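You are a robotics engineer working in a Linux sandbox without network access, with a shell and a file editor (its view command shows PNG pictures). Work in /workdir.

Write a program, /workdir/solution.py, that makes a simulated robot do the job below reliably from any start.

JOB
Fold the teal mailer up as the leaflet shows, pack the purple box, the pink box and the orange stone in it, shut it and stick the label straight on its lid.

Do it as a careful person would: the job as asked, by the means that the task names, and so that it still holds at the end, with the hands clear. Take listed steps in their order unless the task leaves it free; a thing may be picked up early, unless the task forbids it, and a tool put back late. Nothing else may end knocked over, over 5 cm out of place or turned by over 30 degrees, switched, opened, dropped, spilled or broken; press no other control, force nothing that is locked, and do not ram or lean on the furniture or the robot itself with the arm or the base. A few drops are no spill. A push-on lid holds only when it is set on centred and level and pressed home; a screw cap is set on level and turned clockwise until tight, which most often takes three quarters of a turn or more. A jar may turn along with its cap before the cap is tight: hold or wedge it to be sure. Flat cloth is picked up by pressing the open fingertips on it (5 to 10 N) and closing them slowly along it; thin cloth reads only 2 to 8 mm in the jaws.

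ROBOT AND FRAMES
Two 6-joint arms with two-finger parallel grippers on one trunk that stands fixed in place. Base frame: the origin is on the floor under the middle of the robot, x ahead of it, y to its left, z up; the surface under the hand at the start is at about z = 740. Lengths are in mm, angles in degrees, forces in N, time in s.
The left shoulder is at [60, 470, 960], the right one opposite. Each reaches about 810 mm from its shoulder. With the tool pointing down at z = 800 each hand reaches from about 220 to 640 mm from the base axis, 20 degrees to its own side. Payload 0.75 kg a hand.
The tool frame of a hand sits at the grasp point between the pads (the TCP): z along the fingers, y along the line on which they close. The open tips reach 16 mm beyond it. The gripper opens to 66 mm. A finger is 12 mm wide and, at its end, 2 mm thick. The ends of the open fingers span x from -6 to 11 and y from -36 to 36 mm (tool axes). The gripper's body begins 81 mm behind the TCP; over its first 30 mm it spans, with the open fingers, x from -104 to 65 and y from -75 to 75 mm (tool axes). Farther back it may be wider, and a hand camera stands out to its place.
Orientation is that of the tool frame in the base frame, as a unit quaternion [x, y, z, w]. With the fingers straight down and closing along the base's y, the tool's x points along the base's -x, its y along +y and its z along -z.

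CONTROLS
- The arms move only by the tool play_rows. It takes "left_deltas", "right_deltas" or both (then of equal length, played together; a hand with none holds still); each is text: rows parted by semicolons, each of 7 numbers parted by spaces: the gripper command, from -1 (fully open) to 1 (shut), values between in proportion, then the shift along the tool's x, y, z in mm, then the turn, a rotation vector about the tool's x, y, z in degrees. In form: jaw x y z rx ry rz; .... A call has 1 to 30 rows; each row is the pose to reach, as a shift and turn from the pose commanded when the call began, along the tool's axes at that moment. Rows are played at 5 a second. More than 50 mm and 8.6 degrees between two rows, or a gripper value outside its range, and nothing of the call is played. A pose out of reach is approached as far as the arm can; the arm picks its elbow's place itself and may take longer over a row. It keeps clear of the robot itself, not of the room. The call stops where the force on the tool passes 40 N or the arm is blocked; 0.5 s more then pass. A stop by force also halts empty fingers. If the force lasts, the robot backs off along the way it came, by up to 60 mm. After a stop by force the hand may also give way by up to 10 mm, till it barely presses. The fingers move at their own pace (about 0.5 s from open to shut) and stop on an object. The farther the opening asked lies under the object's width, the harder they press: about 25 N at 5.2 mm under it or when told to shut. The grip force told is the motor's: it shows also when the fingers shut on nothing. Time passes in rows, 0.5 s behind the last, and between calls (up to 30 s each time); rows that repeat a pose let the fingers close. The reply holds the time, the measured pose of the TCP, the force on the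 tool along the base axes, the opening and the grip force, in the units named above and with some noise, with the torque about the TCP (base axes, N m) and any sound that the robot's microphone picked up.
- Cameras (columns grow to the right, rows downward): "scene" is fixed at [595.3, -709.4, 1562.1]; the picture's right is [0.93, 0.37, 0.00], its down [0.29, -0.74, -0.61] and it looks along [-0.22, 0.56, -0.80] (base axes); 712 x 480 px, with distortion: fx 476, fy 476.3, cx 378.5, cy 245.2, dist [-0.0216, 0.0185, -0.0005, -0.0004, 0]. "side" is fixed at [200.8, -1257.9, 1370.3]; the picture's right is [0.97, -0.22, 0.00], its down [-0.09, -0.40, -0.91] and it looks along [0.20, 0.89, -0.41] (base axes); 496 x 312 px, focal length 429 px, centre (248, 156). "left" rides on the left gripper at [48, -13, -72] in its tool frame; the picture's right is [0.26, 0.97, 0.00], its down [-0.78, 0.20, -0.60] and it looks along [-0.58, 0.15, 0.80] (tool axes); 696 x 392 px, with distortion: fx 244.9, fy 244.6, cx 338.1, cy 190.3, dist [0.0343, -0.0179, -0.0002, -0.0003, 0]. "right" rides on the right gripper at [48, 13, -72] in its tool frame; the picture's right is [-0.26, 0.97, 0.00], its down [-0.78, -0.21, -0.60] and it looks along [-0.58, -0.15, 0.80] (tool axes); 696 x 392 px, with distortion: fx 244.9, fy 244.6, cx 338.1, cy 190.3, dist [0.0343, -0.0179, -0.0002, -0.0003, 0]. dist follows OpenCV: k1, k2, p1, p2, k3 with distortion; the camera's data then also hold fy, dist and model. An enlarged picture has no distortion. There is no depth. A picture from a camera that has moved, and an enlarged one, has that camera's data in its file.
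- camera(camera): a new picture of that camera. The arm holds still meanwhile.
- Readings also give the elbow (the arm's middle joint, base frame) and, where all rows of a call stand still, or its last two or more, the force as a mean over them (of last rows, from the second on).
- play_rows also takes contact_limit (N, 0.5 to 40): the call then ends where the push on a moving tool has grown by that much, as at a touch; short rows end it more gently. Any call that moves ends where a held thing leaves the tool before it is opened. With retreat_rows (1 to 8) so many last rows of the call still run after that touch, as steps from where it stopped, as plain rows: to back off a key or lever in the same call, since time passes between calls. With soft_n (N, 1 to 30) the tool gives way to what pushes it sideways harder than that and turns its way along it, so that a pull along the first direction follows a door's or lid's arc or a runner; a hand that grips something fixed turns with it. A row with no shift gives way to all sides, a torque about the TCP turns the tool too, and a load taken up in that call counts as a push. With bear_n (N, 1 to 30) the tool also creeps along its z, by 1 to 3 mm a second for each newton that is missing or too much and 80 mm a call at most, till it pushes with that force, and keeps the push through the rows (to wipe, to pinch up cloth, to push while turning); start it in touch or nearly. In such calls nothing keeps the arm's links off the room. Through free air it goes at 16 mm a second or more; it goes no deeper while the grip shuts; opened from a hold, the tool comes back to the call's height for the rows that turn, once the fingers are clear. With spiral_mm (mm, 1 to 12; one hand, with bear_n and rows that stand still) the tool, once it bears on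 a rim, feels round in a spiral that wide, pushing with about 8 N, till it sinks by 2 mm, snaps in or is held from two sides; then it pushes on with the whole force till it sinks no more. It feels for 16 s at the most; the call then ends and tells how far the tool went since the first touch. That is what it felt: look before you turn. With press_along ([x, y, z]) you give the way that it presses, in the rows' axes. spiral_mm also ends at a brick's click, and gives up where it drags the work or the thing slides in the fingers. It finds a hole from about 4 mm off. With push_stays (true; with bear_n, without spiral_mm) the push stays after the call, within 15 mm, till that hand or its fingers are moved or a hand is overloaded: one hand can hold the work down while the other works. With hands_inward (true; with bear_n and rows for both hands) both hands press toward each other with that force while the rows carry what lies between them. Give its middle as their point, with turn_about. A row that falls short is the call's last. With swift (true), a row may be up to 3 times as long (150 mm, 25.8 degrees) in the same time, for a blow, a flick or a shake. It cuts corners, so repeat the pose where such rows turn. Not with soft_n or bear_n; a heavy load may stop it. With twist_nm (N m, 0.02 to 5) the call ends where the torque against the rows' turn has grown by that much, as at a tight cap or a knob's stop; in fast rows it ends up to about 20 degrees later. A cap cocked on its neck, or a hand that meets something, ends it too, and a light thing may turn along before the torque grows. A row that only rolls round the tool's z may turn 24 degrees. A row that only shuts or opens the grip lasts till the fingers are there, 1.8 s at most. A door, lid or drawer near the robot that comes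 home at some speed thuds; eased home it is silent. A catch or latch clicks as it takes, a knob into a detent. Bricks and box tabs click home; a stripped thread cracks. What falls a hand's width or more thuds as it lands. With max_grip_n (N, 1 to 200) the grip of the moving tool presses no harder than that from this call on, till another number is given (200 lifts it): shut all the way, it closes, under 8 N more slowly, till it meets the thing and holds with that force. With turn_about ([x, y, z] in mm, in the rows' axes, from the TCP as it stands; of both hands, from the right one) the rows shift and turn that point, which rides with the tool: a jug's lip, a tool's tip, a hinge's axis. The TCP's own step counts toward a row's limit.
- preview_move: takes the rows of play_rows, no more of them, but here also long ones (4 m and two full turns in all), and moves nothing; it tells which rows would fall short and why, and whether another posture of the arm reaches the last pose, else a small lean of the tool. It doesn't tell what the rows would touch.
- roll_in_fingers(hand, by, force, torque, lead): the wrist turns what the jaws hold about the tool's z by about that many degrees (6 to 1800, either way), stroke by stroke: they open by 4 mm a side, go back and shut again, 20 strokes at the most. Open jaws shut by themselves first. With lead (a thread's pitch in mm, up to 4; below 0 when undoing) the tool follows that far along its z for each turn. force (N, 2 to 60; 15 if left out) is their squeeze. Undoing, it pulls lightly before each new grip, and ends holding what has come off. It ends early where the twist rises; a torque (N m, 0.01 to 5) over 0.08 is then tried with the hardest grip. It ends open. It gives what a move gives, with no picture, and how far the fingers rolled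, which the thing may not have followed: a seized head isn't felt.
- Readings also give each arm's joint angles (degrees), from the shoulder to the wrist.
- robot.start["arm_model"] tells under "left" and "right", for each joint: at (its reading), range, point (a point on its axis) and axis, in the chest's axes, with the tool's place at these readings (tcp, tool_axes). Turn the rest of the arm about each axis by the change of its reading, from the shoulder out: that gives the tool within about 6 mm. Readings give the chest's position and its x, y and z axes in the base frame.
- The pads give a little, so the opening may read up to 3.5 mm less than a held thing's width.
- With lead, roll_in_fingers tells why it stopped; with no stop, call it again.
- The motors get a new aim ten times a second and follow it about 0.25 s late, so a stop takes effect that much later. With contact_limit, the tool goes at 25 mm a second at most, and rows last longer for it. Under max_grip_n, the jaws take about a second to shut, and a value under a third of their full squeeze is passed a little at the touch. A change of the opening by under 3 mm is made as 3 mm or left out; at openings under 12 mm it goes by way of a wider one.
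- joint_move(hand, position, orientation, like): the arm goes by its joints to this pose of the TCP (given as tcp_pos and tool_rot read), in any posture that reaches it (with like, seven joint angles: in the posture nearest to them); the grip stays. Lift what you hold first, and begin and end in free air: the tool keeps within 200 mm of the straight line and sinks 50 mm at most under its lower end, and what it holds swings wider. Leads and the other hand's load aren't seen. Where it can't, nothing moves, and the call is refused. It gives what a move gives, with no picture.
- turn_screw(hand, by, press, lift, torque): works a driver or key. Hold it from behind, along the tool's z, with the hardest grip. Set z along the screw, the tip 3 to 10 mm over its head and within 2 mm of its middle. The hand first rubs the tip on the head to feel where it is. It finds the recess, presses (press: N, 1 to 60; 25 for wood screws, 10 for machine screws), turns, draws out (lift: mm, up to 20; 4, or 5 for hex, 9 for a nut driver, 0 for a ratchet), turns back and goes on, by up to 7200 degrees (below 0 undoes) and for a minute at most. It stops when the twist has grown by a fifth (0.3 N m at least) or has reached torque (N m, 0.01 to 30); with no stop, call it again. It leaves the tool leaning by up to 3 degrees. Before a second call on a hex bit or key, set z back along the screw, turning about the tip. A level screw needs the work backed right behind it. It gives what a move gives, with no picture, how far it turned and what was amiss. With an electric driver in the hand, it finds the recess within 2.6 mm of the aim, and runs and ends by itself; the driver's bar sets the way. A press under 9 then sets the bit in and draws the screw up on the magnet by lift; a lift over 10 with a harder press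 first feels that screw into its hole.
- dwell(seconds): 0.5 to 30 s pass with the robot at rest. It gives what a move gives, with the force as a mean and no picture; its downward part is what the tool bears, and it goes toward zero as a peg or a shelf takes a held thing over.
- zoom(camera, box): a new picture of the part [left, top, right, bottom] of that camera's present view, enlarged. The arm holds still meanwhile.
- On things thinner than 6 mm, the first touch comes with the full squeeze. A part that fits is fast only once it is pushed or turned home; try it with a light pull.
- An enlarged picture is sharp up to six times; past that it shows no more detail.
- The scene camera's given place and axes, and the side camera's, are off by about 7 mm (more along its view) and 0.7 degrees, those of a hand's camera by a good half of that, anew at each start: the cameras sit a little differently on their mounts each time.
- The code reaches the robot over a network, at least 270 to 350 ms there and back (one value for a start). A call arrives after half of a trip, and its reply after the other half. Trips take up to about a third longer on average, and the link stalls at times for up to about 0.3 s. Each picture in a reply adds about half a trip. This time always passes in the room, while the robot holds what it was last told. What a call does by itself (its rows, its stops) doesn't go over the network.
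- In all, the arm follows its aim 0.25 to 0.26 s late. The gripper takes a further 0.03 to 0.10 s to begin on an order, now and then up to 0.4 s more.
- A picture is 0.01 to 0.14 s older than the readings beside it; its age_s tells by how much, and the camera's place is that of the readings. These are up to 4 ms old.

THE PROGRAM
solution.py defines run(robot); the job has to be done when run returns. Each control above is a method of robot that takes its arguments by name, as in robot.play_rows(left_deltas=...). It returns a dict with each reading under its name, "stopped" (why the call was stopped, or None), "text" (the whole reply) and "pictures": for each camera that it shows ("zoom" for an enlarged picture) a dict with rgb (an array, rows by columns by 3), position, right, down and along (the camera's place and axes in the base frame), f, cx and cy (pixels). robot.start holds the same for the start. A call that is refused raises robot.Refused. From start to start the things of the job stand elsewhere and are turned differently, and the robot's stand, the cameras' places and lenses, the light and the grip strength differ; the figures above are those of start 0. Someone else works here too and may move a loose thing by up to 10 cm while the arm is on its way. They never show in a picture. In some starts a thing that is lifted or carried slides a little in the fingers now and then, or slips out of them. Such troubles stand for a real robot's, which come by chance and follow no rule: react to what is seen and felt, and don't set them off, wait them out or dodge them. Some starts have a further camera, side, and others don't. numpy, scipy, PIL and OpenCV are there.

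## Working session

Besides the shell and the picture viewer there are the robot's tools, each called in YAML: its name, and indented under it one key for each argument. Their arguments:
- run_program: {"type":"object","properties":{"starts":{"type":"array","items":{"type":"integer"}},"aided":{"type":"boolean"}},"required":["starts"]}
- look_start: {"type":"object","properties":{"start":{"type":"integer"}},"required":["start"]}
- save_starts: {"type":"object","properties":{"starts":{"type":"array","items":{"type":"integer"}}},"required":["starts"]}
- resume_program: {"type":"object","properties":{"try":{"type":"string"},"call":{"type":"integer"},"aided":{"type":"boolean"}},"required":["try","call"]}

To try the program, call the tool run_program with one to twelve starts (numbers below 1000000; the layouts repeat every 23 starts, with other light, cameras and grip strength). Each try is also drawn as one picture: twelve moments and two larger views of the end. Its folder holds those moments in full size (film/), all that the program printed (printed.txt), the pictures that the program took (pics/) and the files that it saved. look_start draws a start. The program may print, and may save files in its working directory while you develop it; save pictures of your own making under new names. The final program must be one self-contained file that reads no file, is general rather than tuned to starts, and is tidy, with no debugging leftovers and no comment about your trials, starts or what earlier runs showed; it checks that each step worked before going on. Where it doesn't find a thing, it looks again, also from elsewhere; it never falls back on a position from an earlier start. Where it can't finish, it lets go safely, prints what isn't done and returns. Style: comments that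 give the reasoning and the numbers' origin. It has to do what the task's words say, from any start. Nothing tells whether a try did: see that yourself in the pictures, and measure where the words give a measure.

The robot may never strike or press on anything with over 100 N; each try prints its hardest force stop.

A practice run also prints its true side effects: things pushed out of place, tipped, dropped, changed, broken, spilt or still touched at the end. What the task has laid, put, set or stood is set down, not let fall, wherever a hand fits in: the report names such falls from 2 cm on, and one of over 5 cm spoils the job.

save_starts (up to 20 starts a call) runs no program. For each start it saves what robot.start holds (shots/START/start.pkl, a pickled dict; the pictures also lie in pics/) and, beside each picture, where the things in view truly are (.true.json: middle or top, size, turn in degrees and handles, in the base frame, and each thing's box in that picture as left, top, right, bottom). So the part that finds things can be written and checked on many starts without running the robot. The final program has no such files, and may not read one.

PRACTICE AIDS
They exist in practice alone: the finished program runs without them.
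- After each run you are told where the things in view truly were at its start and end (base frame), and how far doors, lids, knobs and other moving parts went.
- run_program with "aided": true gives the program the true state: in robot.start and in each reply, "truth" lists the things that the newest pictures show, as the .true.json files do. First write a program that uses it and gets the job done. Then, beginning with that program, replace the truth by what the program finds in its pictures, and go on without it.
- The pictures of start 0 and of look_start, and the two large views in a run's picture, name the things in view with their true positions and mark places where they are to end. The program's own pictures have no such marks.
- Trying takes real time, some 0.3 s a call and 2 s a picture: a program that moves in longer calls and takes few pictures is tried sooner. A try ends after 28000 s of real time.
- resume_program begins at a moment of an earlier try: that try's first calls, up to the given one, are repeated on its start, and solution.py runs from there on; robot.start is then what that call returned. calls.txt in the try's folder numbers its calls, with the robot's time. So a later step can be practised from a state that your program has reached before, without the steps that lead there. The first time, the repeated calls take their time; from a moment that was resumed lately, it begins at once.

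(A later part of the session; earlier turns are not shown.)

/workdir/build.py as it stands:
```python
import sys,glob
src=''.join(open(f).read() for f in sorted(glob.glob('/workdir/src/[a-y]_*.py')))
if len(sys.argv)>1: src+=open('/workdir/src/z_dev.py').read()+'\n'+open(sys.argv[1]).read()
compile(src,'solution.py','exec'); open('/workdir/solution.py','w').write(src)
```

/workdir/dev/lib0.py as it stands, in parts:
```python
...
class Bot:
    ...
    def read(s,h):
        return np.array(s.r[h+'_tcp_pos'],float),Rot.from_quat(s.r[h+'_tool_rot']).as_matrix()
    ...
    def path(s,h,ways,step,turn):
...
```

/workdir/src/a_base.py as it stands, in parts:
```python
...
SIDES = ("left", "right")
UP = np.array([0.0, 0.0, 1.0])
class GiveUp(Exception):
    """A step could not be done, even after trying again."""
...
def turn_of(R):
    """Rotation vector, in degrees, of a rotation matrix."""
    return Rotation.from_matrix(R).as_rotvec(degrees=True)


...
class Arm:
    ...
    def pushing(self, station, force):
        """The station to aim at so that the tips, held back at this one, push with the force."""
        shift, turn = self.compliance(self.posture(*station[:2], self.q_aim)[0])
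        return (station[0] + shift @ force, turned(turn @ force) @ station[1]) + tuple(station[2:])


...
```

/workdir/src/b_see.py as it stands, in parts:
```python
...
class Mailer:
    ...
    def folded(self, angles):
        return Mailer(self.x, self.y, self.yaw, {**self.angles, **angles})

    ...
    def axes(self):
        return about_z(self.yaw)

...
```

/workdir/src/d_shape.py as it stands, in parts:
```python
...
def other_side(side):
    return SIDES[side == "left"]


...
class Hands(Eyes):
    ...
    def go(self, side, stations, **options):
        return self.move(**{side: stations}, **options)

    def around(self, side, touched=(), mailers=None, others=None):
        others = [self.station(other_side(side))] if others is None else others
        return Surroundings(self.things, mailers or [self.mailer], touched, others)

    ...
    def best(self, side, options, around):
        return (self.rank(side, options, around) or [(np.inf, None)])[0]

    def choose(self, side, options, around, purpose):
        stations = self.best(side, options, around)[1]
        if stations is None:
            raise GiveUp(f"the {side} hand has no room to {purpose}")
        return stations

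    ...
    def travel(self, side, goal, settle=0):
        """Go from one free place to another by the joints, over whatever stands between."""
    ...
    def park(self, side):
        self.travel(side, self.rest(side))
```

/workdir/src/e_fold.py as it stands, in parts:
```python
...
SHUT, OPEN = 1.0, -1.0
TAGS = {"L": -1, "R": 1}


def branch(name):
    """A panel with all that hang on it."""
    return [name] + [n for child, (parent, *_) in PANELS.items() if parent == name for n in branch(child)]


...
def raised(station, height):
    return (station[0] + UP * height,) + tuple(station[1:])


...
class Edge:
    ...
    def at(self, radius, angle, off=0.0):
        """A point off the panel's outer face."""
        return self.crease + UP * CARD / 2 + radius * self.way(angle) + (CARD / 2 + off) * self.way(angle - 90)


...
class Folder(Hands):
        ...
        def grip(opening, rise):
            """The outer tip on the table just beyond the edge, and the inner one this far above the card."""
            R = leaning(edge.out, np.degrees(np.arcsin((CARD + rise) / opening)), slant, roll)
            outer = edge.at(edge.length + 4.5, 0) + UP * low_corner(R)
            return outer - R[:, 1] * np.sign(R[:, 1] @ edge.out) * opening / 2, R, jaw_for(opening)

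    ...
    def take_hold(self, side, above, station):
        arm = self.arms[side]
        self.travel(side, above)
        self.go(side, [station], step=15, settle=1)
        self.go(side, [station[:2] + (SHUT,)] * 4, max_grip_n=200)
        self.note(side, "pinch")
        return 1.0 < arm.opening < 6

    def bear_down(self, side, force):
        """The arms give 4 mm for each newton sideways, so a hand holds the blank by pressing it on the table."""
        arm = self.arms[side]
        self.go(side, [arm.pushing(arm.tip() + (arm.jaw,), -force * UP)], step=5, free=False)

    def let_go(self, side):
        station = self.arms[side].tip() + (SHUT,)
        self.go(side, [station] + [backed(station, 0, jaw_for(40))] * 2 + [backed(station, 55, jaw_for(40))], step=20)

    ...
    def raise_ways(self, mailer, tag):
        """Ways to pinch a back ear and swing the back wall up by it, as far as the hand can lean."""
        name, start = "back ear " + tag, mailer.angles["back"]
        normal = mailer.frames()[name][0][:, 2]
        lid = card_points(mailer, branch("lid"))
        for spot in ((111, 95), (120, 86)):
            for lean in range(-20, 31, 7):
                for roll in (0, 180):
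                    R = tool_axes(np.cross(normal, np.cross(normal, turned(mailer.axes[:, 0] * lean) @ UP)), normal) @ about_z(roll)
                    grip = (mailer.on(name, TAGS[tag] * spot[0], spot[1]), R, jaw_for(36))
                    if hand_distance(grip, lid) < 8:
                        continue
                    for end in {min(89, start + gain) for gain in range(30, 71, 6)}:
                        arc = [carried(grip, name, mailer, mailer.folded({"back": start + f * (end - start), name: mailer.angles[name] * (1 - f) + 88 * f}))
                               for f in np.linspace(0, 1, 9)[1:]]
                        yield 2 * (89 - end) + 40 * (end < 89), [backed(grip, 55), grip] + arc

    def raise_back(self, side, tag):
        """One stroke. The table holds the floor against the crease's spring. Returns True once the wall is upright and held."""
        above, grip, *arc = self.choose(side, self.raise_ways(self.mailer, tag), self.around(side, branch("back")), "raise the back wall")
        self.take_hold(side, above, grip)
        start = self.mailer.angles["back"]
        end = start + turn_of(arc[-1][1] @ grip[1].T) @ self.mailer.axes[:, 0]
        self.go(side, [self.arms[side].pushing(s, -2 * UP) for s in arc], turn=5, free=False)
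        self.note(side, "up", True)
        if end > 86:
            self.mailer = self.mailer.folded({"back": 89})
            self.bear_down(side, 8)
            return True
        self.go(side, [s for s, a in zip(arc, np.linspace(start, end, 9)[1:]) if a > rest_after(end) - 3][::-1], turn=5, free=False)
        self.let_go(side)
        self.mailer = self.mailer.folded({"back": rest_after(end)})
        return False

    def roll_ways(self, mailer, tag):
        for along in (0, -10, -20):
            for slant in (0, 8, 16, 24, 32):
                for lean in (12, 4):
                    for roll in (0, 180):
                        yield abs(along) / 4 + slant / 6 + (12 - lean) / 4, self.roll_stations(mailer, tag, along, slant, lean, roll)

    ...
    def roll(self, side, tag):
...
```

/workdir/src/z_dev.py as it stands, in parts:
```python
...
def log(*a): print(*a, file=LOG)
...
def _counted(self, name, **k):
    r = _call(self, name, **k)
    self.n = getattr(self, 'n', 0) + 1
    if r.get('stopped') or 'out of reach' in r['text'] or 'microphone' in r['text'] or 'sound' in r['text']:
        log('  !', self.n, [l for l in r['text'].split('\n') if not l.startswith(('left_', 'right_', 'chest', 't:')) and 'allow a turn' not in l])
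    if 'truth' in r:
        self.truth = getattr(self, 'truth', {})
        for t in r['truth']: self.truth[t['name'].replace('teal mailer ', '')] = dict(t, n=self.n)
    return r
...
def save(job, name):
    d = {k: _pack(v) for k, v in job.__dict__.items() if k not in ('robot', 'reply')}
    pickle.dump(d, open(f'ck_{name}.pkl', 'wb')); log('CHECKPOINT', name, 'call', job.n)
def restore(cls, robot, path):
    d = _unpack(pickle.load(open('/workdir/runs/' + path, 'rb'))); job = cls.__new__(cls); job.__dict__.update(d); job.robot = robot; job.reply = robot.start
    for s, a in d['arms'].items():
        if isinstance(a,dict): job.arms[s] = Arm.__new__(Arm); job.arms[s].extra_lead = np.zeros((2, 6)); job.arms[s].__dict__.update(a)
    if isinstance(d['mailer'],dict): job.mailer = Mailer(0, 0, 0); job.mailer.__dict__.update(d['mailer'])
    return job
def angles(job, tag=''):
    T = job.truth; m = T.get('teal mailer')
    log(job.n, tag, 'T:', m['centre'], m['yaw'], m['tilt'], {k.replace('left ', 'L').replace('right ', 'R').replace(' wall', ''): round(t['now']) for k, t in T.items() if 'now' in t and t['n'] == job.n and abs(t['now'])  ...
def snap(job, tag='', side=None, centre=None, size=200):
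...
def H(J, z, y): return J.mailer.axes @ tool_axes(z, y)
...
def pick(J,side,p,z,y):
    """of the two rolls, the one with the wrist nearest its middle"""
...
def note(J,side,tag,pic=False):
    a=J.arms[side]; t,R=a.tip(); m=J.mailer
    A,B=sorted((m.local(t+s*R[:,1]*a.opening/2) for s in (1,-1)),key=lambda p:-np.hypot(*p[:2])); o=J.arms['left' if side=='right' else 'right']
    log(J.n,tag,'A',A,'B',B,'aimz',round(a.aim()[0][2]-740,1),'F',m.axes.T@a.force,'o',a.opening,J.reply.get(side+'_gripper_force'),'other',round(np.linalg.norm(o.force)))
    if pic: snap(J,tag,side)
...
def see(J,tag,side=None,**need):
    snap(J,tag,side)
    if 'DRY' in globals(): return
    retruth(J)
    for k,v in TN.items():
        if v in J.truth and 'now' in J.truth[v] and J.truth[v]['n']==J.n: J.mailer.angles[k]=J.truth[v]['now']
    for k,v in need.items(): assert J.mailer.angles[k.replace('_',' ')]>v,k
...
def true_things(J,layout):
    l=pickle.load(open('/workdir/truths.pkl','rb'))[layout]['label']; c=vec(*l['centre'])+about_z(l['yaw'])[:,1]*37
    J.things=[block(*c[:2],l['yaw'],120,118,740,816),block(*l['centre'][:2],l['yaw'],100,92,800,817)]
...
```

View /workdir/m.png

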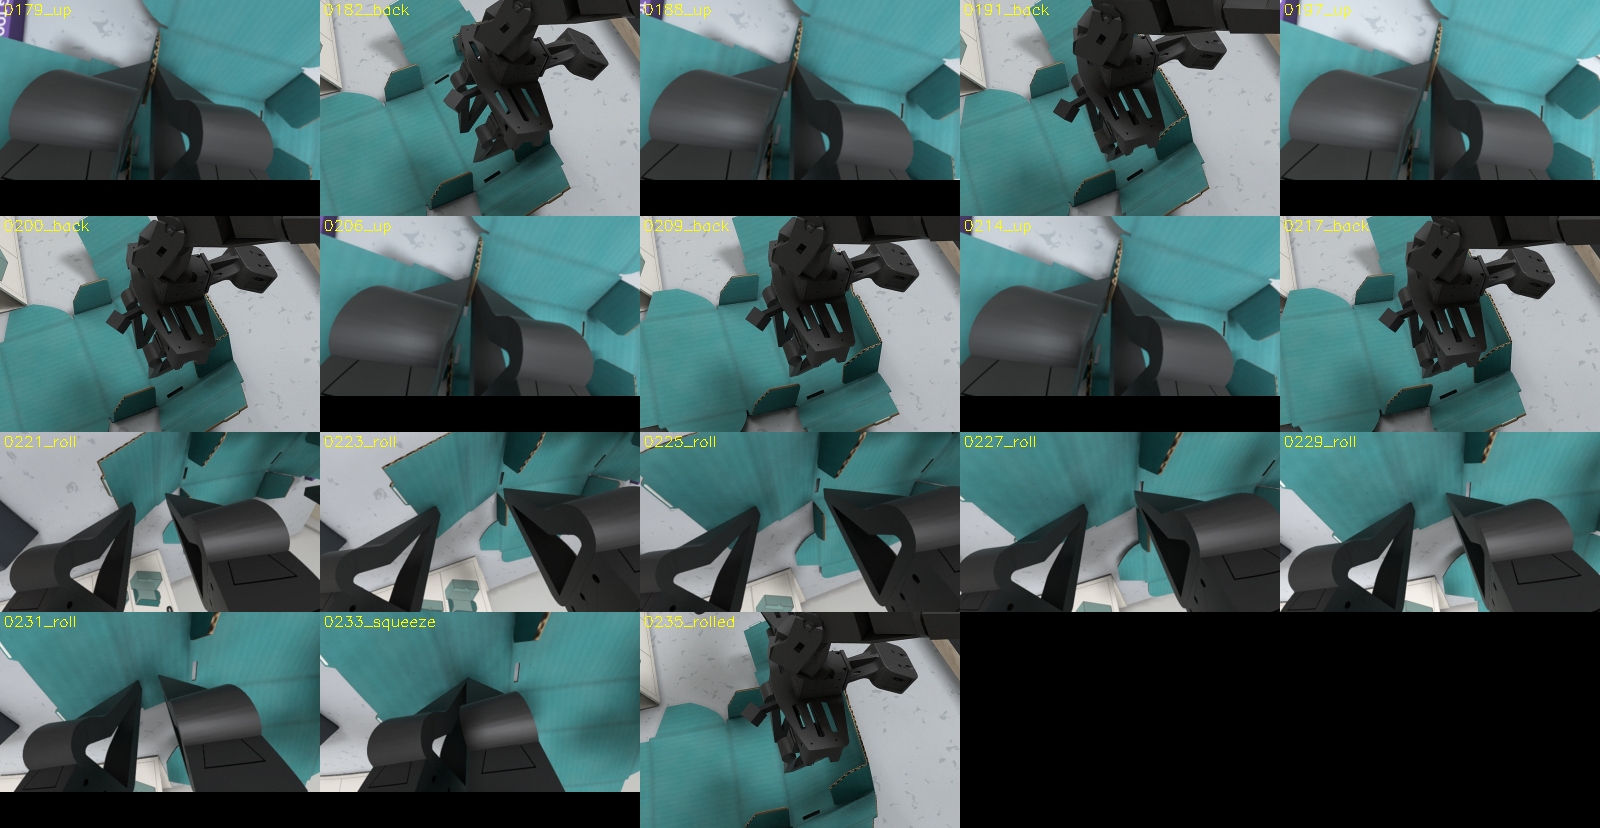

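```bash
cd /workdir; python3 - <<'E'
s=open('src/e_fold.py').read()
a=s.index('    def raise_back(');b=s.index('    def roll_ways(')
s=s[:a]+'''    def raise_back(self):
        """Hand over hand, as no hand can lean through a right angle. Returns the hand that ends up holding the wall."""
        def plan(side):
            return self.best(side, self.raise_ways(self.mailer, TAG_OF[side]), self.around(side, branch("back")))

        holder = None
        for _ in range(4):
            side = other_side(holder) if holder else min(SIDES, key=lambda side: plan(side)[0])
            above, grip, *arc = self.choose(side, self.raise_ways(self.mailer, TAG_OF[side]), self.around(side, branch("back")), "raise the back wall")
            self.take_hold(side, above, grip)
            if holder:
                self.let_go(holder)
                self.park(holder)
            holder = side
            self.go(side, [self.arms[side].pushing(s, -2 * UP) for s in arc], turn=5, free=False)
            self.note(side, "up", True)
            gain = turn_of(arc[-1][1] @ grip[1].T) @ self.mailer.axes[:, 0]
            self.mailer = self.mailer.folded({"back": self.mailer.angles["back"] + gain})
            if self.mailer.angles["back"] > 86:
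                self.bear_down(side, 8)
                return side
        raise GiveUp("the back wall does not come upright")

'''+s[b:]
s=s.replace("yield 2 * (89 - end) + 40 * (end < 89), [backed","yield 2 * max(0, 48 - end) if start < 20 else 2 * (89 - end) + 40 * (end < 89), [backed")
s=s.replace('TAGS = {"L": -1, "R": 1}','TAGS = {"L": -1, "R": 1}\nTAG_OF = {"left": "L", "right": "R"}')
open('src/e_fold.py','w').write(s)
E
cat > x.py <<'E'
def run(robot):
    J=restore(Folder,robot,'051_start22/ck_outers.pkl'); true_things(J,22)
    J.park('right'); J.park('left')
    holder=J.raise_back(); see(J,'back',back=80)
    save(J,'back')
    side=other_side(holder)
    J.roll(side,TAG_OF[side]); see(J,'rolled')
E
python3 build.py x.py && time python3 dry.py 22 -v 2>&1| cut -c1-250 | head -12
```

```text
dry run ok
   plan raise the back wall l room 16 at [-92.  86.  31.] z [0.08, -0.1, -0.99] x [0.0, 1.0, -0.1] gap 13 n 10
178 pinch A [-93.6  86.   31.3] B [-91.2  86.   31.5] aimz 31.4 F [ 0.6 -0.2 -3. ] o 2.4 0.1 other 4
179 up A [-93.7  51.   42.7] B [-91.3  51.   42.8] aimz 42.7 F [ 0.6 -0.2 -3. ] o 2.4 0.1 other 4
   plan raise the back wall r room 25 at [91. 65. 47.] z [-0.05, 0.02, -1.0] x [-0.1, 1.0, 0.0] gap 12 n 10
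184 pinch A [92.7 65.5 47. ] B [90.3 65.3 47.1] aimz 47.0 F [-1.   0.6 -3.8] o 2.4 0.0 other 3
188 up A [93.2 30.7 40.7] B [90.8 30.6 40.7] aimz 40.7 F [-1.   0.6 -3.8] o 2.4 0.0 other 3
CHECKPOINT back call 191
   plan roll a side wall l room 35 at [-219.    0.   39.] z [0.07, 0.41, -0.91] x [-0.0, 0.9, 0.4] gap 20 n 20
195 roll A [-123.9    0.9  100.1] B [-94.  -0. 102.] aimz 101.0 F [ 0.6 -0.2 -3. ] o 30.0 0.1 other 4
197 roll A [-125.3    1.8   87.5] B [-63.4  -0.   91.5] aimz 89.5 F [ 0.6 -0.2 -3. ] o 62.0 0.1 other 4
199 roll A [-110.9    1.7   58.5] B [-49.   -0.   62.5] aimz 60.5 F [ 0.6 -0.2 -3. ] o 62.0 0.1 other 4
real	0m3.857s
user	0m3.994s
sys	0m0.026s
```

resume_program:
  try: "runs/051_start22"
  call: 173
  aided: true

```text
start 22: the program ran to its end; ended at 503 s after 37 calls; force stops 0; side effects: parcel right back ear is still touched; picture: runs/053_start22/film.png
truly, at the start (base frame, mm): teal mailer middle [352.0, -22.0, 741.0], turned -92.0 degrees; purple box middle [481.0, 242.0, 748.0], turned -166.0 degrees; teal mailer inside top [356.0, -22.0, 743.0], turned -92.0 degrees; pink box middle [259.0, -388.0, 748.0], turned -93.0 degrees; orange stone middle [404.0, -512.0, 749.0], turned -100.0 degrees; label middle [342.0, -363.0, 815.0], turned -90.0 degrees; label feeder middle [379.0, -364.0, 777.0], turned -90.0 degrees; teal mailer right inner wall middle [347.0, -209.0, 741.0], turned to 0.0 degrees (shut 90.0, open 0.0); teal mailer front wall middle [271.0, -20.0, 741.0], turned to -0.0 degrees (shut 90.0, open 0.0); teal mailer right wall top middle [348.0, -177.0, 741.0], turned to 0.0 degrees (shut 90.0, open 0.0); teal mailer left front ear middle [275.0, 93.0, 741.0], turned to -0.0 degrees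 (shut 90.0, open 0.0); teal mailer left outer wall middle [355.0, 100.0, 741.0], turned to -0.0 degrees (shut 90.0, open 0.0); teal mailer right outer wall middle [349.0, -145.0, 741.0], turned to -0.0 degrees (shut 90.0, open 0.0); teal mailer left wall top middle [356.0, 133.0, 741.0], turned to 0.0 degrees (shut 90.0, open 0.0); teal mailer right front ear middle [269.0, -133.0, 741.0], turned to -0.0 degrees (shut 90.0, open 0.0); teal mailer back wall middle [434.0, -24.0, 741.0], turned to -0.0 degrees (shut 90.0, open 0.0)
truly, at the end (base frame, mm): teal mailer middle [423.0, -2.0, 742.0], turned -85.0 degrees; purple box middle [493.0, 248.0, 748.0], turned -164.0 degrees; teal mailer inside top [427.0, -1.0, 743.0], turned -85.0 degrees; pink box middle [259.0, -388.0, 748.0], turned -93.0 degrees; orange stone middle [404.0, -512.0, 749.0], turned -100.0 degrees; label middle [342.0, -363.0, 815.0], turned -90.0 degrees; teal mailer right back ear middle [462.0, -88.0, 770.0], turned to 90.9 degrees (shut 90.0, open 0.0); teal mailer left inner wall middle [413.0, 103.0, 809.0], turned to 62.6 degrees (shut 90.0, open 0.0); teal mailer right outer wall middle [434.0, -119.0, 758.0], turned to 33.6 degrees (shut 90.0, open 0.0); teal mailer right front ear middle [395.0, -98.0, 774.0], turned to 83.0 degrees (shut 90.0, open 0.0); teal mailer right wall top middle [437.0, -146.0, 776.0], turned to 3.3 degrees (shut 90.0, open 0.0); teal mailer left wall top middle [411.0, 127.0, 791.0], turned to 34.4 degrees (shut 90.0, open 0.0); teal mailer right lid wing middle [489.0, -99.0, 851.0], turned to 0.6 degrees (shut 90.0, open 0.0); teal mailer left front ear middle [378.0, 87.0, 774.0], turned to 82.5 degrees (shut 90.0, open 0.0); teal mailer left lid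 wing middle [470.0, 106.0, 851.0], turned to 0.2 degrees (shut 90.0, open 0.0); teal mailer right inner wall middle [439.0, -171.0, 795.0], turned to 1.3 degrees (shut 90.0, open 0.0)
truly, parts that move: teal mailer right inner wall turns from 90 (shut) to 0 (open) degrees: 0 at the start, 0 to 1.4 on the way, 1.3 at the end; teal mailer front wall turns from 90 (shut) to 0 (open) degrees: -0 at the start, -0 to 76.8 on the way, 76.6 at the end; teal mailer right wall top turns from 90 (shut) to 0 (open) degrees: 0 at the start, 0 to 3.4 on the way, 3.3 at the end; teal mailer left front ear turns from 90 (shut) to 0 (open) degrees: -0 at the start, -0 to 99.1 on the way, 82.5 at the end; teal mailer left outer wall turns from 90 (shut) to 0 (open) degrees: -0 at the start, -0 to 90.5 on the way, 89.6 at the end; teal mailer right outer wall turns from 90 (shut) to 0 (open) degrees: -0 at the start, -0 to 34.3 on the way, 33.6 at the end; teal mailer left wall top turns from 90 (shut) to 0 (open) degrees: 0 at the start, 0 to 65.3 on the way, 34.4 at the end; teal mailer right front ear turns from 90 (shut) to 0 (open) degrees: -0 at the start, -0 to 83.1 on the way, 83 at the end
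```

```bash
cd /workdir; W=290 ./L 4 400
```

```text
/workdir/runs/053_start22
   plan raise the back wall l room 16 at [-92.  86.  31.] z [0.08, -0.1, -0.99] x [0.0, 1.0, -0.1] gap 13 n 10
178 pinch A [-93.6  86.   29.9] B [-91.8  86.   30. ] aimz 31.4 F [-4.1 -3.1  2.7] o 1.8 28.7 other 2
179 up A [-92.7  52.8  45.8] B [-90.9  52.7  45.8] aimz 42.7 F [ 1.  -0.6  6.1] o 1.8 28.6 other 3
180 up T: [422.0, 0.0, 741.0] -85.0 0 {'Louter': 36, 'Lfront ear': 82, 'front': 77, 'Lback ear': 88, 'back': 47}
   plan raise the back wall r room 25 at [91. 65. 47.] z [-0.05, 0.02, -1.0] x [-0.1, 1.0, 0.0] gap 12 n 10
184 pinch A [93.9 66.  47. ] B [92.1 65.9 47. ] aimz 47.0 F [ 3.7 -4.9  5.5] o 1.8 29.0 other 7
188 up A [91.7 33.3 44.3] B [89.9 33.3 44.3] aimz 40.7 F [-0.5  0.5  5.2] o 1.8 29.3 other 3
189 up T: [421.0, 1.0, 742.0] -84.0 0 {'Rwall top': 3, 'Router': 34, 'Rfront ear': 83, 'Rback ear': 90, 'front': 77, 'back': 86}
191 back T: [421.0, 1.0, 742.0] -84.0 0 {'Rwall top': 3, 'Router': 34, 'Rfront ear': 83, 'Rback ear': 90, 'front': 77, 'back': 86}
CHECKPOINT back call 191
   plan roll a side wall l room 51 at [-219.    0.   39.] z [0.07, 0.27, -0.96] x [-0.0, 1.0, 0.3] gap 19 n 20
195 roll A [-125.2    1.6   99.2] B [-95.4   1.2 101.2] aimz 101.0 F [-5.6 -3.1  1. ] o 29.8 0.0 other 14
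196 roll T: [421.0, 1.0, 742.0] -84.0 0 {'Rwall top': 3, 'Linner': 6, 'Router': 34, 'Rfront ear': 83, 'Lwall top': 7, 'Rback ear': 90, 'Louter': 90}
197 roll A [-128.8    2.6   87.9] B [-67.3   1.9  91.5] aimz 89.4 F [-6.5 -4.   2. ] o 61.6 0.2 other 15
198 roll T: [421.0, 1.0, 742.0] -85.0 0 {'Rwall top': 3, 'Linner': 14, 'Router': 34, 'Rfront ear': 83, 'Lwall top': 35, 'Rback ear': 90, 'Louter': 90, 'Lfront ear': 92}
199 roll A [-112.2    4.8   60.4] B [-50.8   4.   64.7] aimz 60.4 F [-5.9 -2.2  4.3] o 61.6 0.1 other 13
200 roll T: [421.0, 1.0, 741.0] -85.0 0 {'Rwall top': 3, 'Linner': 27, 'Router': 34, 'Rfront ear': 83, 'Lwall top': 65, 'Rback ear': 90, 'Louter': 90, 'Lfront ear': 97, 'Lback ear': 90}
201 roll A [-97.3   3.9  44.7] B [-51.7   3.6  47.4] aimz 41.4 F [-5.4 -2.8  3.4] o 45.6 0.1 other 13
202 roll T: [421.0, 1.0, 741.0] -85.0 0 {'Rwall top': 3, 'Linner': 53, 'Router': 34, 'Rfront ear': 83, 'Lwall top': 65, 'Rback ear': 90, 'Louter': 90, 'Lfront ear': 99, 'Lback ear': 90}
203 roll A [-96.2   5.1  36.6] B [-64.4   5.1  37.2] aimz 30.8 F [-7.  -2.1  5.9] o 31.8 1.7 other 15
204 roll T: [422.0, 0.0, 741.0] -85.0 0 {'Rwall top': 3, 'Linner': 78, 'Router': 34, 'Rfront ear': 83, 'Lwall top': 63, 'Rback ear': 90, 'Louter': 90, 'Lfront ear': 95, 'Lback ear': 91}
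205 roll A [-94.7   5.6  34.4] B [-76.1   5.8  34.6] aimz 24.8 F [4.2 3.1 2.7] o 18.6 4.9 other 14
206 roll T: [423.0, -2.0, 741.0] -85.0 0 {'Rwall top': 3, 'Linner': 104, 'Router': 34, 'Rfront ear': 83, 'Lwall top': 57, 'Rback ear': 91, 'Louter': 90, 'Lfront ear': 91, 'Lback ear': 90}
207 squeeze A [-93.5   6.2  33.7] B [-79.1   6.3  33.9] aimz 24.8 F [4.1 3.6 3. ] o 14.4 13.3 other 14
208 squeeze T: [423.0, -2.0, 741.0] -85.0 0 {'Rwall top': 3, 'Linner': 114, 'Router': 34, 'Rfront ear': 83, 'Lwall top': 54, 'Rback ear': 91, 'Louter': 90, 'Lfront ear': 89, 'Lback ear': 89}
210 rolled T: [423.0, -2.0, 742.0] -85.0 0 {'Rwall top': 3, 'Linner': 63, 'Router': 34, 'Rfront ear': 83, 'Lwall top': 34, 'Rback ear': 91, 'Lfront ear': 82}
```

View /workdir/m.png

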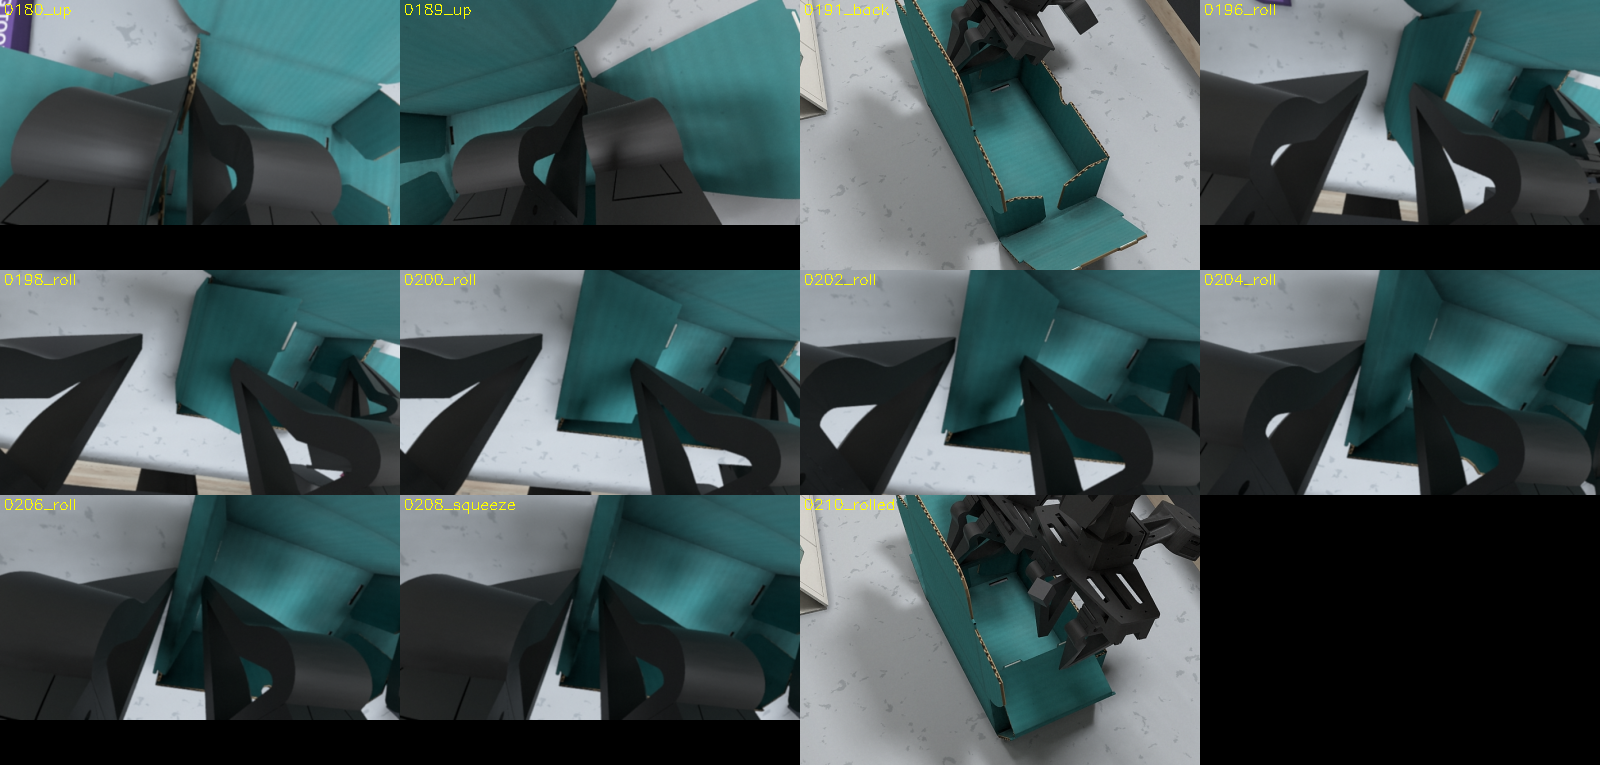

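```bash
cd /workdir; python3 - <<'E'
s=open('src/z_dev.py').read()
a=s.index("    if r.get('stopped') or 'out of reach'");b=s.index("    if 'truth' in r:")
s=s[:a]+'''    odd=[l for l in r['text'].split('\\n') if l.strip() and not l.startswith(('left_', 'right_', 'chest', 't:')) and 'allow a turn' not in l]
    if odd and name not in ('camera','zoom') and (r.get('stopped') or any(w in r['text'] for w in ('out of reach','micro','sound','click','thud','heard')) or getattr(self,'loud',0)): log('  !', self.n, odd, {k:v for k,v in r.items() if 'sound' in k or 'hear' in k})
'''+s[b:]
s=s.replace("""if 'now' in t and t['n'] == job.n and abs(t['now']) > 2.5})""","""if 'now' in t and t['n'] == job.n and abs(t['now']-job.__dict__.setdefault('told',{}).get(k,0)) > 1.5})
    job.__dict__.setdefault('told',{}).update({k:t['now'] for k,t in T.items() if 'now' in t and t['n']==job.n and abs(t['now']-job.told.get(k,0))>1.5})""")
open('src/z_dev.py','w').write(s)
E
cat > x.py <<'E'
def run(robot):
    J=restore(Folder,robot,'053_start22/ck_back.pkl'); true_things(J,22); J.loud=1
    side,tag='left','L'
    touched = branch("outer " + tag) + ["front ear " + tag, "back ear " + tag]
    above, *path = J.choose(side, J.roll_ways(J.mailer, tag), J.around(side, touched), "roll a side wall")
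    J.travel(side, above); J.go(side, path[:1], step=15)
    J.go(side,path[1:7],step=7,free=False); see(J,'pushed')
    J.go(side,path[5:1:-1],step=7,free=False); see(J,'released')
    J.go(side,[raised(path[2],80)]); J.park('left'); see(J,'free')
    R=H(J,(0,0.2,-1),(0,1,0)); R=pick(J,'left',(-40,-80,45),(0,0.2,-1),(0,1,0))
    J.travel('left',(J.mailer.at(-40,-90,110),R,1)); J.go('left',[(J.mailer.at(-40,-90,45),R,1),(J.mailer.at(-40,-56,45),R,1)],step=8,free=False); see(J,'front')
    J.go('left',[(J.mailer.at(-40,-90,45),R,1),(J.mailer.at(-40,-90,110),R,1)],step=8); J.park('left'); see(J,'frontfree')
    J.let_go('right'); see(J,'backfree'); J.park('right'); see(J,'end')
E
python3 build.py x.py && time python3 dry.py 22 -v 2>&1| cut -c1-250 | head -12
```

```text
dry run ok
   plan roll a side wall l room 51 at [-219.    0.   39.] z [0.07, 0.27, -0.96] x [-0.0, 1.0, 0.3] gap 19 n 20

real	0m0.988s
user	0m1.056s
sys	0m0.083s
```

resume_program:
  try: "runs/053_start22"
  call: 191
  aided: true

```text
start 22: the program ran to its end; ended at 529 s after 22 calls; force stops 0; side effects: none; picture: runs/054_start22/film.png
truly, at the start (base frame, mm): teal mailer middle [352.0, -22.0, 741.0], turned -92.0 degrees; purple box middle [481.0, 242.0, 748.0], turned -166.0 degrees; teal mailer inside top [356.0, -22.0, 743.0], turned -92.0 degrees; pink box middle [259.0, -388.0, 748.0], turned -93.0 degrees; orange stone middle [404.0, -512.0, 749.0], turned -100.0 degrees; label middle [342.0, -363.0, 815.0], turned -90.0 degrees; label feeder middle [379.0, -364.0, 777.0], turned -90.0 degrees; teal mailer right inner wall middle [347.0, -209.0, 741.0], turned to 0.0 degrees (shut 90.0, open 0.0); teal mailer front wall middle [271.0, -20.0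, 741.0], turned to -0.0 degrees (shut 90.0, open 0.0); teal mailer right wall top middle [348.0, -177.0, 741.0], turned to 0.0 degrees (shut 90.0, open 0.0); teal mailer left front ear middle [275.0, 93.0, 741.0], turned to -0.0 degrees (shut 90.0, open 0.0); teal mailer left outer wall middle [355.0, 100.0, 741.0], turned to -0.0 degrees (shut 90.0, open 0.0); teal mailer right outer wall middle [349.0, -145.0, 741.0], turned to -0.0 degrees (shut 90.0, open 0.0); teal mailer left wall top middle [356.0, 133.0, 741.0], turned to 0.0 degrees (shut 90.0, open 0.0); teal mailer right front ear middle [269.0, -133.0, 741.0], turned to -0.0 degrees (shut 90.0, open 0.0); teal mailer back wall middle [434.0, -24.0, 741.0], turned to -0.0 degrees (shut 90.0, open 0.0)
truly, at the end (base frame, mm): teal mailer middle [430.0, -3.0, 776.0], turned -85.0 degrees; purple box middle [493.0, 248.0, 748.0], turned -164.0 degrees; teal mailer inside top [434.0, -3.0, 775.0], turned -85.0 degrees; pink box middle [259.0, -388.0, 748.0], turned -93.0 degrees; orange stone middle [404.0, -512.0, 749.0], turned -100.0 degrees; label middle [342.0, -363.0, 815.0], turned -90.0 degrees; label feeder middle [379.0, -364.0, 777.0], turned -90.0 degrees; teal mailer left inner wall middle [462.0, 157.0, 827.0], turned to 1.3 degrees (shut 90.0, open 0.0); teal mailer right inner wall middle [477.0, -172.0, 814.0], turned to 1.2 degrees (shut 90.0, open 0.0); teal mailer left wall top middle [448.0, 135.0, 809.0], turned to 1.3 degrees (shut 90.0, open 0.0); teal mailer right wall top middle [463.0, -147.0, 800.0], turned to 3.1 degrees (shut 90.0, open 0.0); teal mailer right front ear middle [430.0, -98.0, 827.0], turned to 79.6 degrees (shut 90.0, open 0.0); teal mailer left front ear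 middle [415.0, 89.0, 827.0], turned to 82.4 degrees (shut 90.0, open 0.0); teal mailer left outer wall middle [434.0, 111.0, 792.0], turned to 45.6 degrees (shut 90.0, open 0.0); teal mailer right outer wall middle [449.0, -120.0, 788.0], turned to 31.4 degrees (shut 90.0, open 0.0); mailer leaflet middle [668.0, -341.0, 873.0], turned -94.0 degrees
truly, parts that move: teal mailer right inner wall turns from 90 (shut) to 0 (open) degrees: 0 at the start, 0 to 1.4 on the way, 1.2 at the end; teal mailer front wall turns from 90 (shut) to 0 (open) degrees: -0 at the start, -0 to 76.8 on the way, 72.4 at the end; teal mailer right wall top turns from 90 (shut) to 0 (open) degrees: 0 at the start, 0 to 3.4 on the way, 3.1 at the end; teal mailer left front ear turns from 90 (shut) to 0 (open) degrees: -0 at the start, -0 to 82.5 on the way, 82.4 at the end; teal mailer left outer wall turns from 90 (shut) to 0 (open) degrees: -0 at the start, -0 to 90.4 on the way, 45.6 at the end; teal mailer right outer wall turns from 90 (shut) to 0 (open) degrees: -0 at the start, -0 to 34.3 on the way, 31.4 at the end; teal mailer left wall top turns from 90 (shut) to 0 (open) degrees: 0 at the start, 0 to 11 on the way, 1.3 at the end; teal mailer right front ear turns from 90 (shut) to 0 (open) degrees: -0 at the start, -0 to 83.1 on the way, 79.6 at the end
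```

```bash
cd /workdir; W=290 ./L 4 400
```

```text
/workdir/runs/054_start22
   plan roll a side wall l room 51 at [-219.    0.   39.] z [0.07, 0.27, -0.96] x [-0.0, 1.0, 0.3] gap 19 n 20
196 pushed T: [421.0, 1.0, 743.0] -84.0 1 {'Rwall top': 3, 'Linner': 10, 'Router': 34, 'Rfront ear': 83, 'Lwall top': 11, 'Rback ear': 90, 'Louter': 90}
198 released T: [421.0, 1.0, 742.0] -84.0 0 {'Linner': 2, 'Lwall top': 3, 'Louter': 56, 'back': 87}
202 free T: [421.0, 1.0, 742.0] -84.0 0 {'front': 76}
  ! 203 ['the right forearm leant on something, up to 5 N'] {}
  ! 204 ['left hand out of reach, approached as far as the arm can: row 1 (row 1: the arm would meet the other arm; short by 4.0 mm and 0.0 degrees)', 'the right forearm leant on something, up to 12 N'] {}
205 front T: [422.0, 1.0, 743.0] -85.0 1 {'Lfront ear': 82}
  ! 206 ['left hand out of reach, approached as far as the arm can: row 1 (row 1: the arm would meet the other arm; short by 4.0 mm and 1.0 degrees)', 'the right forearm leant on something, up to 12 N'] {}
  ! 207 ['the right forearm leant on something, up to 8 N'] {}
208 frontfree T: [423.0, 1.0, 742.0] -85.0 0 {}
210 backfree T: [423.0, 1.0, 761.0] -85.0 23 {'Rback ear': 86, 'front': 72, 'back': 42}
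213 end T: [430.0, -3.0, 776.0] -85.0 41 {'Router': 31, 'Rfront ear': 80, 'Louter': 46}
```

View /workdir/m.png

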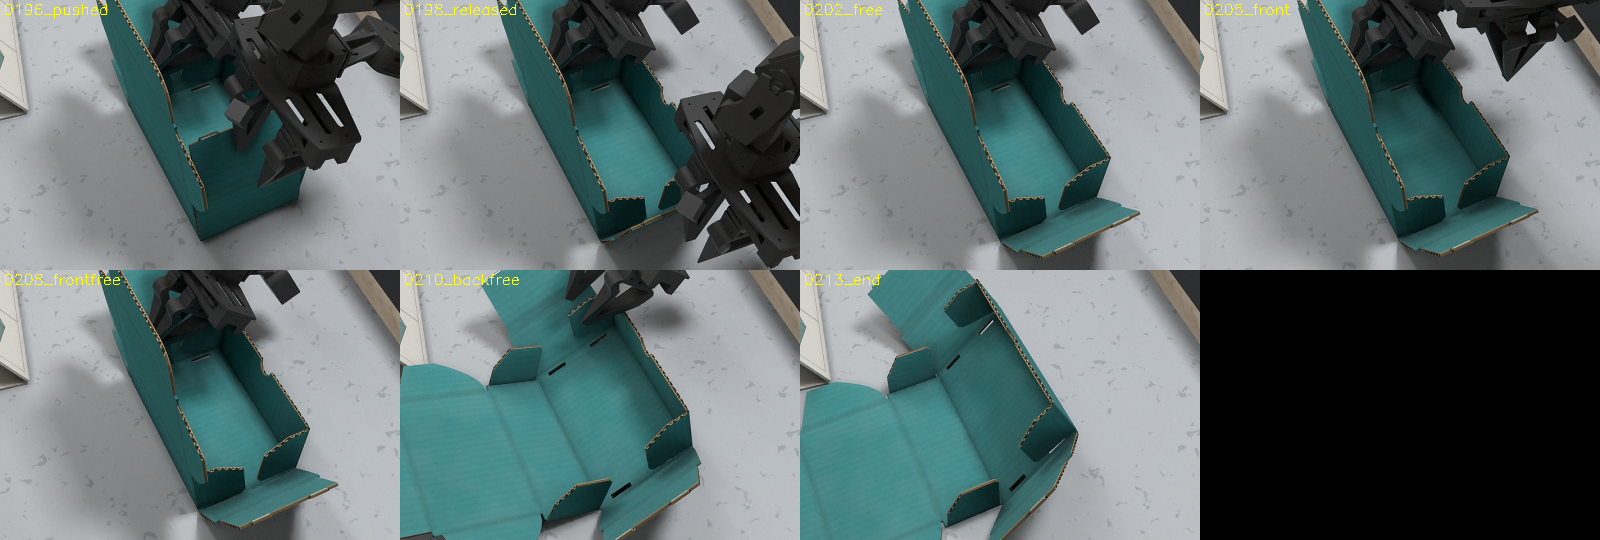

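```bash
cd /workdir; ls runs/053_start22/film runs/053_start22/s; python3 - <<'E'
import cv2,glob
a=cv2.imread('runs/053_start22/s/0210_rolled.png'); b=cv2.imread('runs/053_start22/s/0208_squeeze.png'); print(a.shape,b.shape)
import numpy as np
b=cv2.resize(b,None,fx=a.shape[0]/b.shape[0],fy=a.shape[0]/b.shape[0])
cv2.imwrite('m.png',np.hstack([a,b]))
E
```

```text
runs/053_start22/film:
00_407s.png
01_407s.png
02_429s.png
03_429s.png
04_429s.png
05_452s.png
06_452s.png
07_479s.png
08_479s.png
09_479s.png
10_503s.png
11_503s.png

runs/053_start22/s:
0180_up.png
0189_up.png
0191_back.png
0196_roll.png
0198_roll.png
0200_roll.png
0202_roll.png
0204_roll.png
0206_roll.png
0208_squeeze.png
0210_rolled.png
(481, 712, 3) (392, 696, 3)
```

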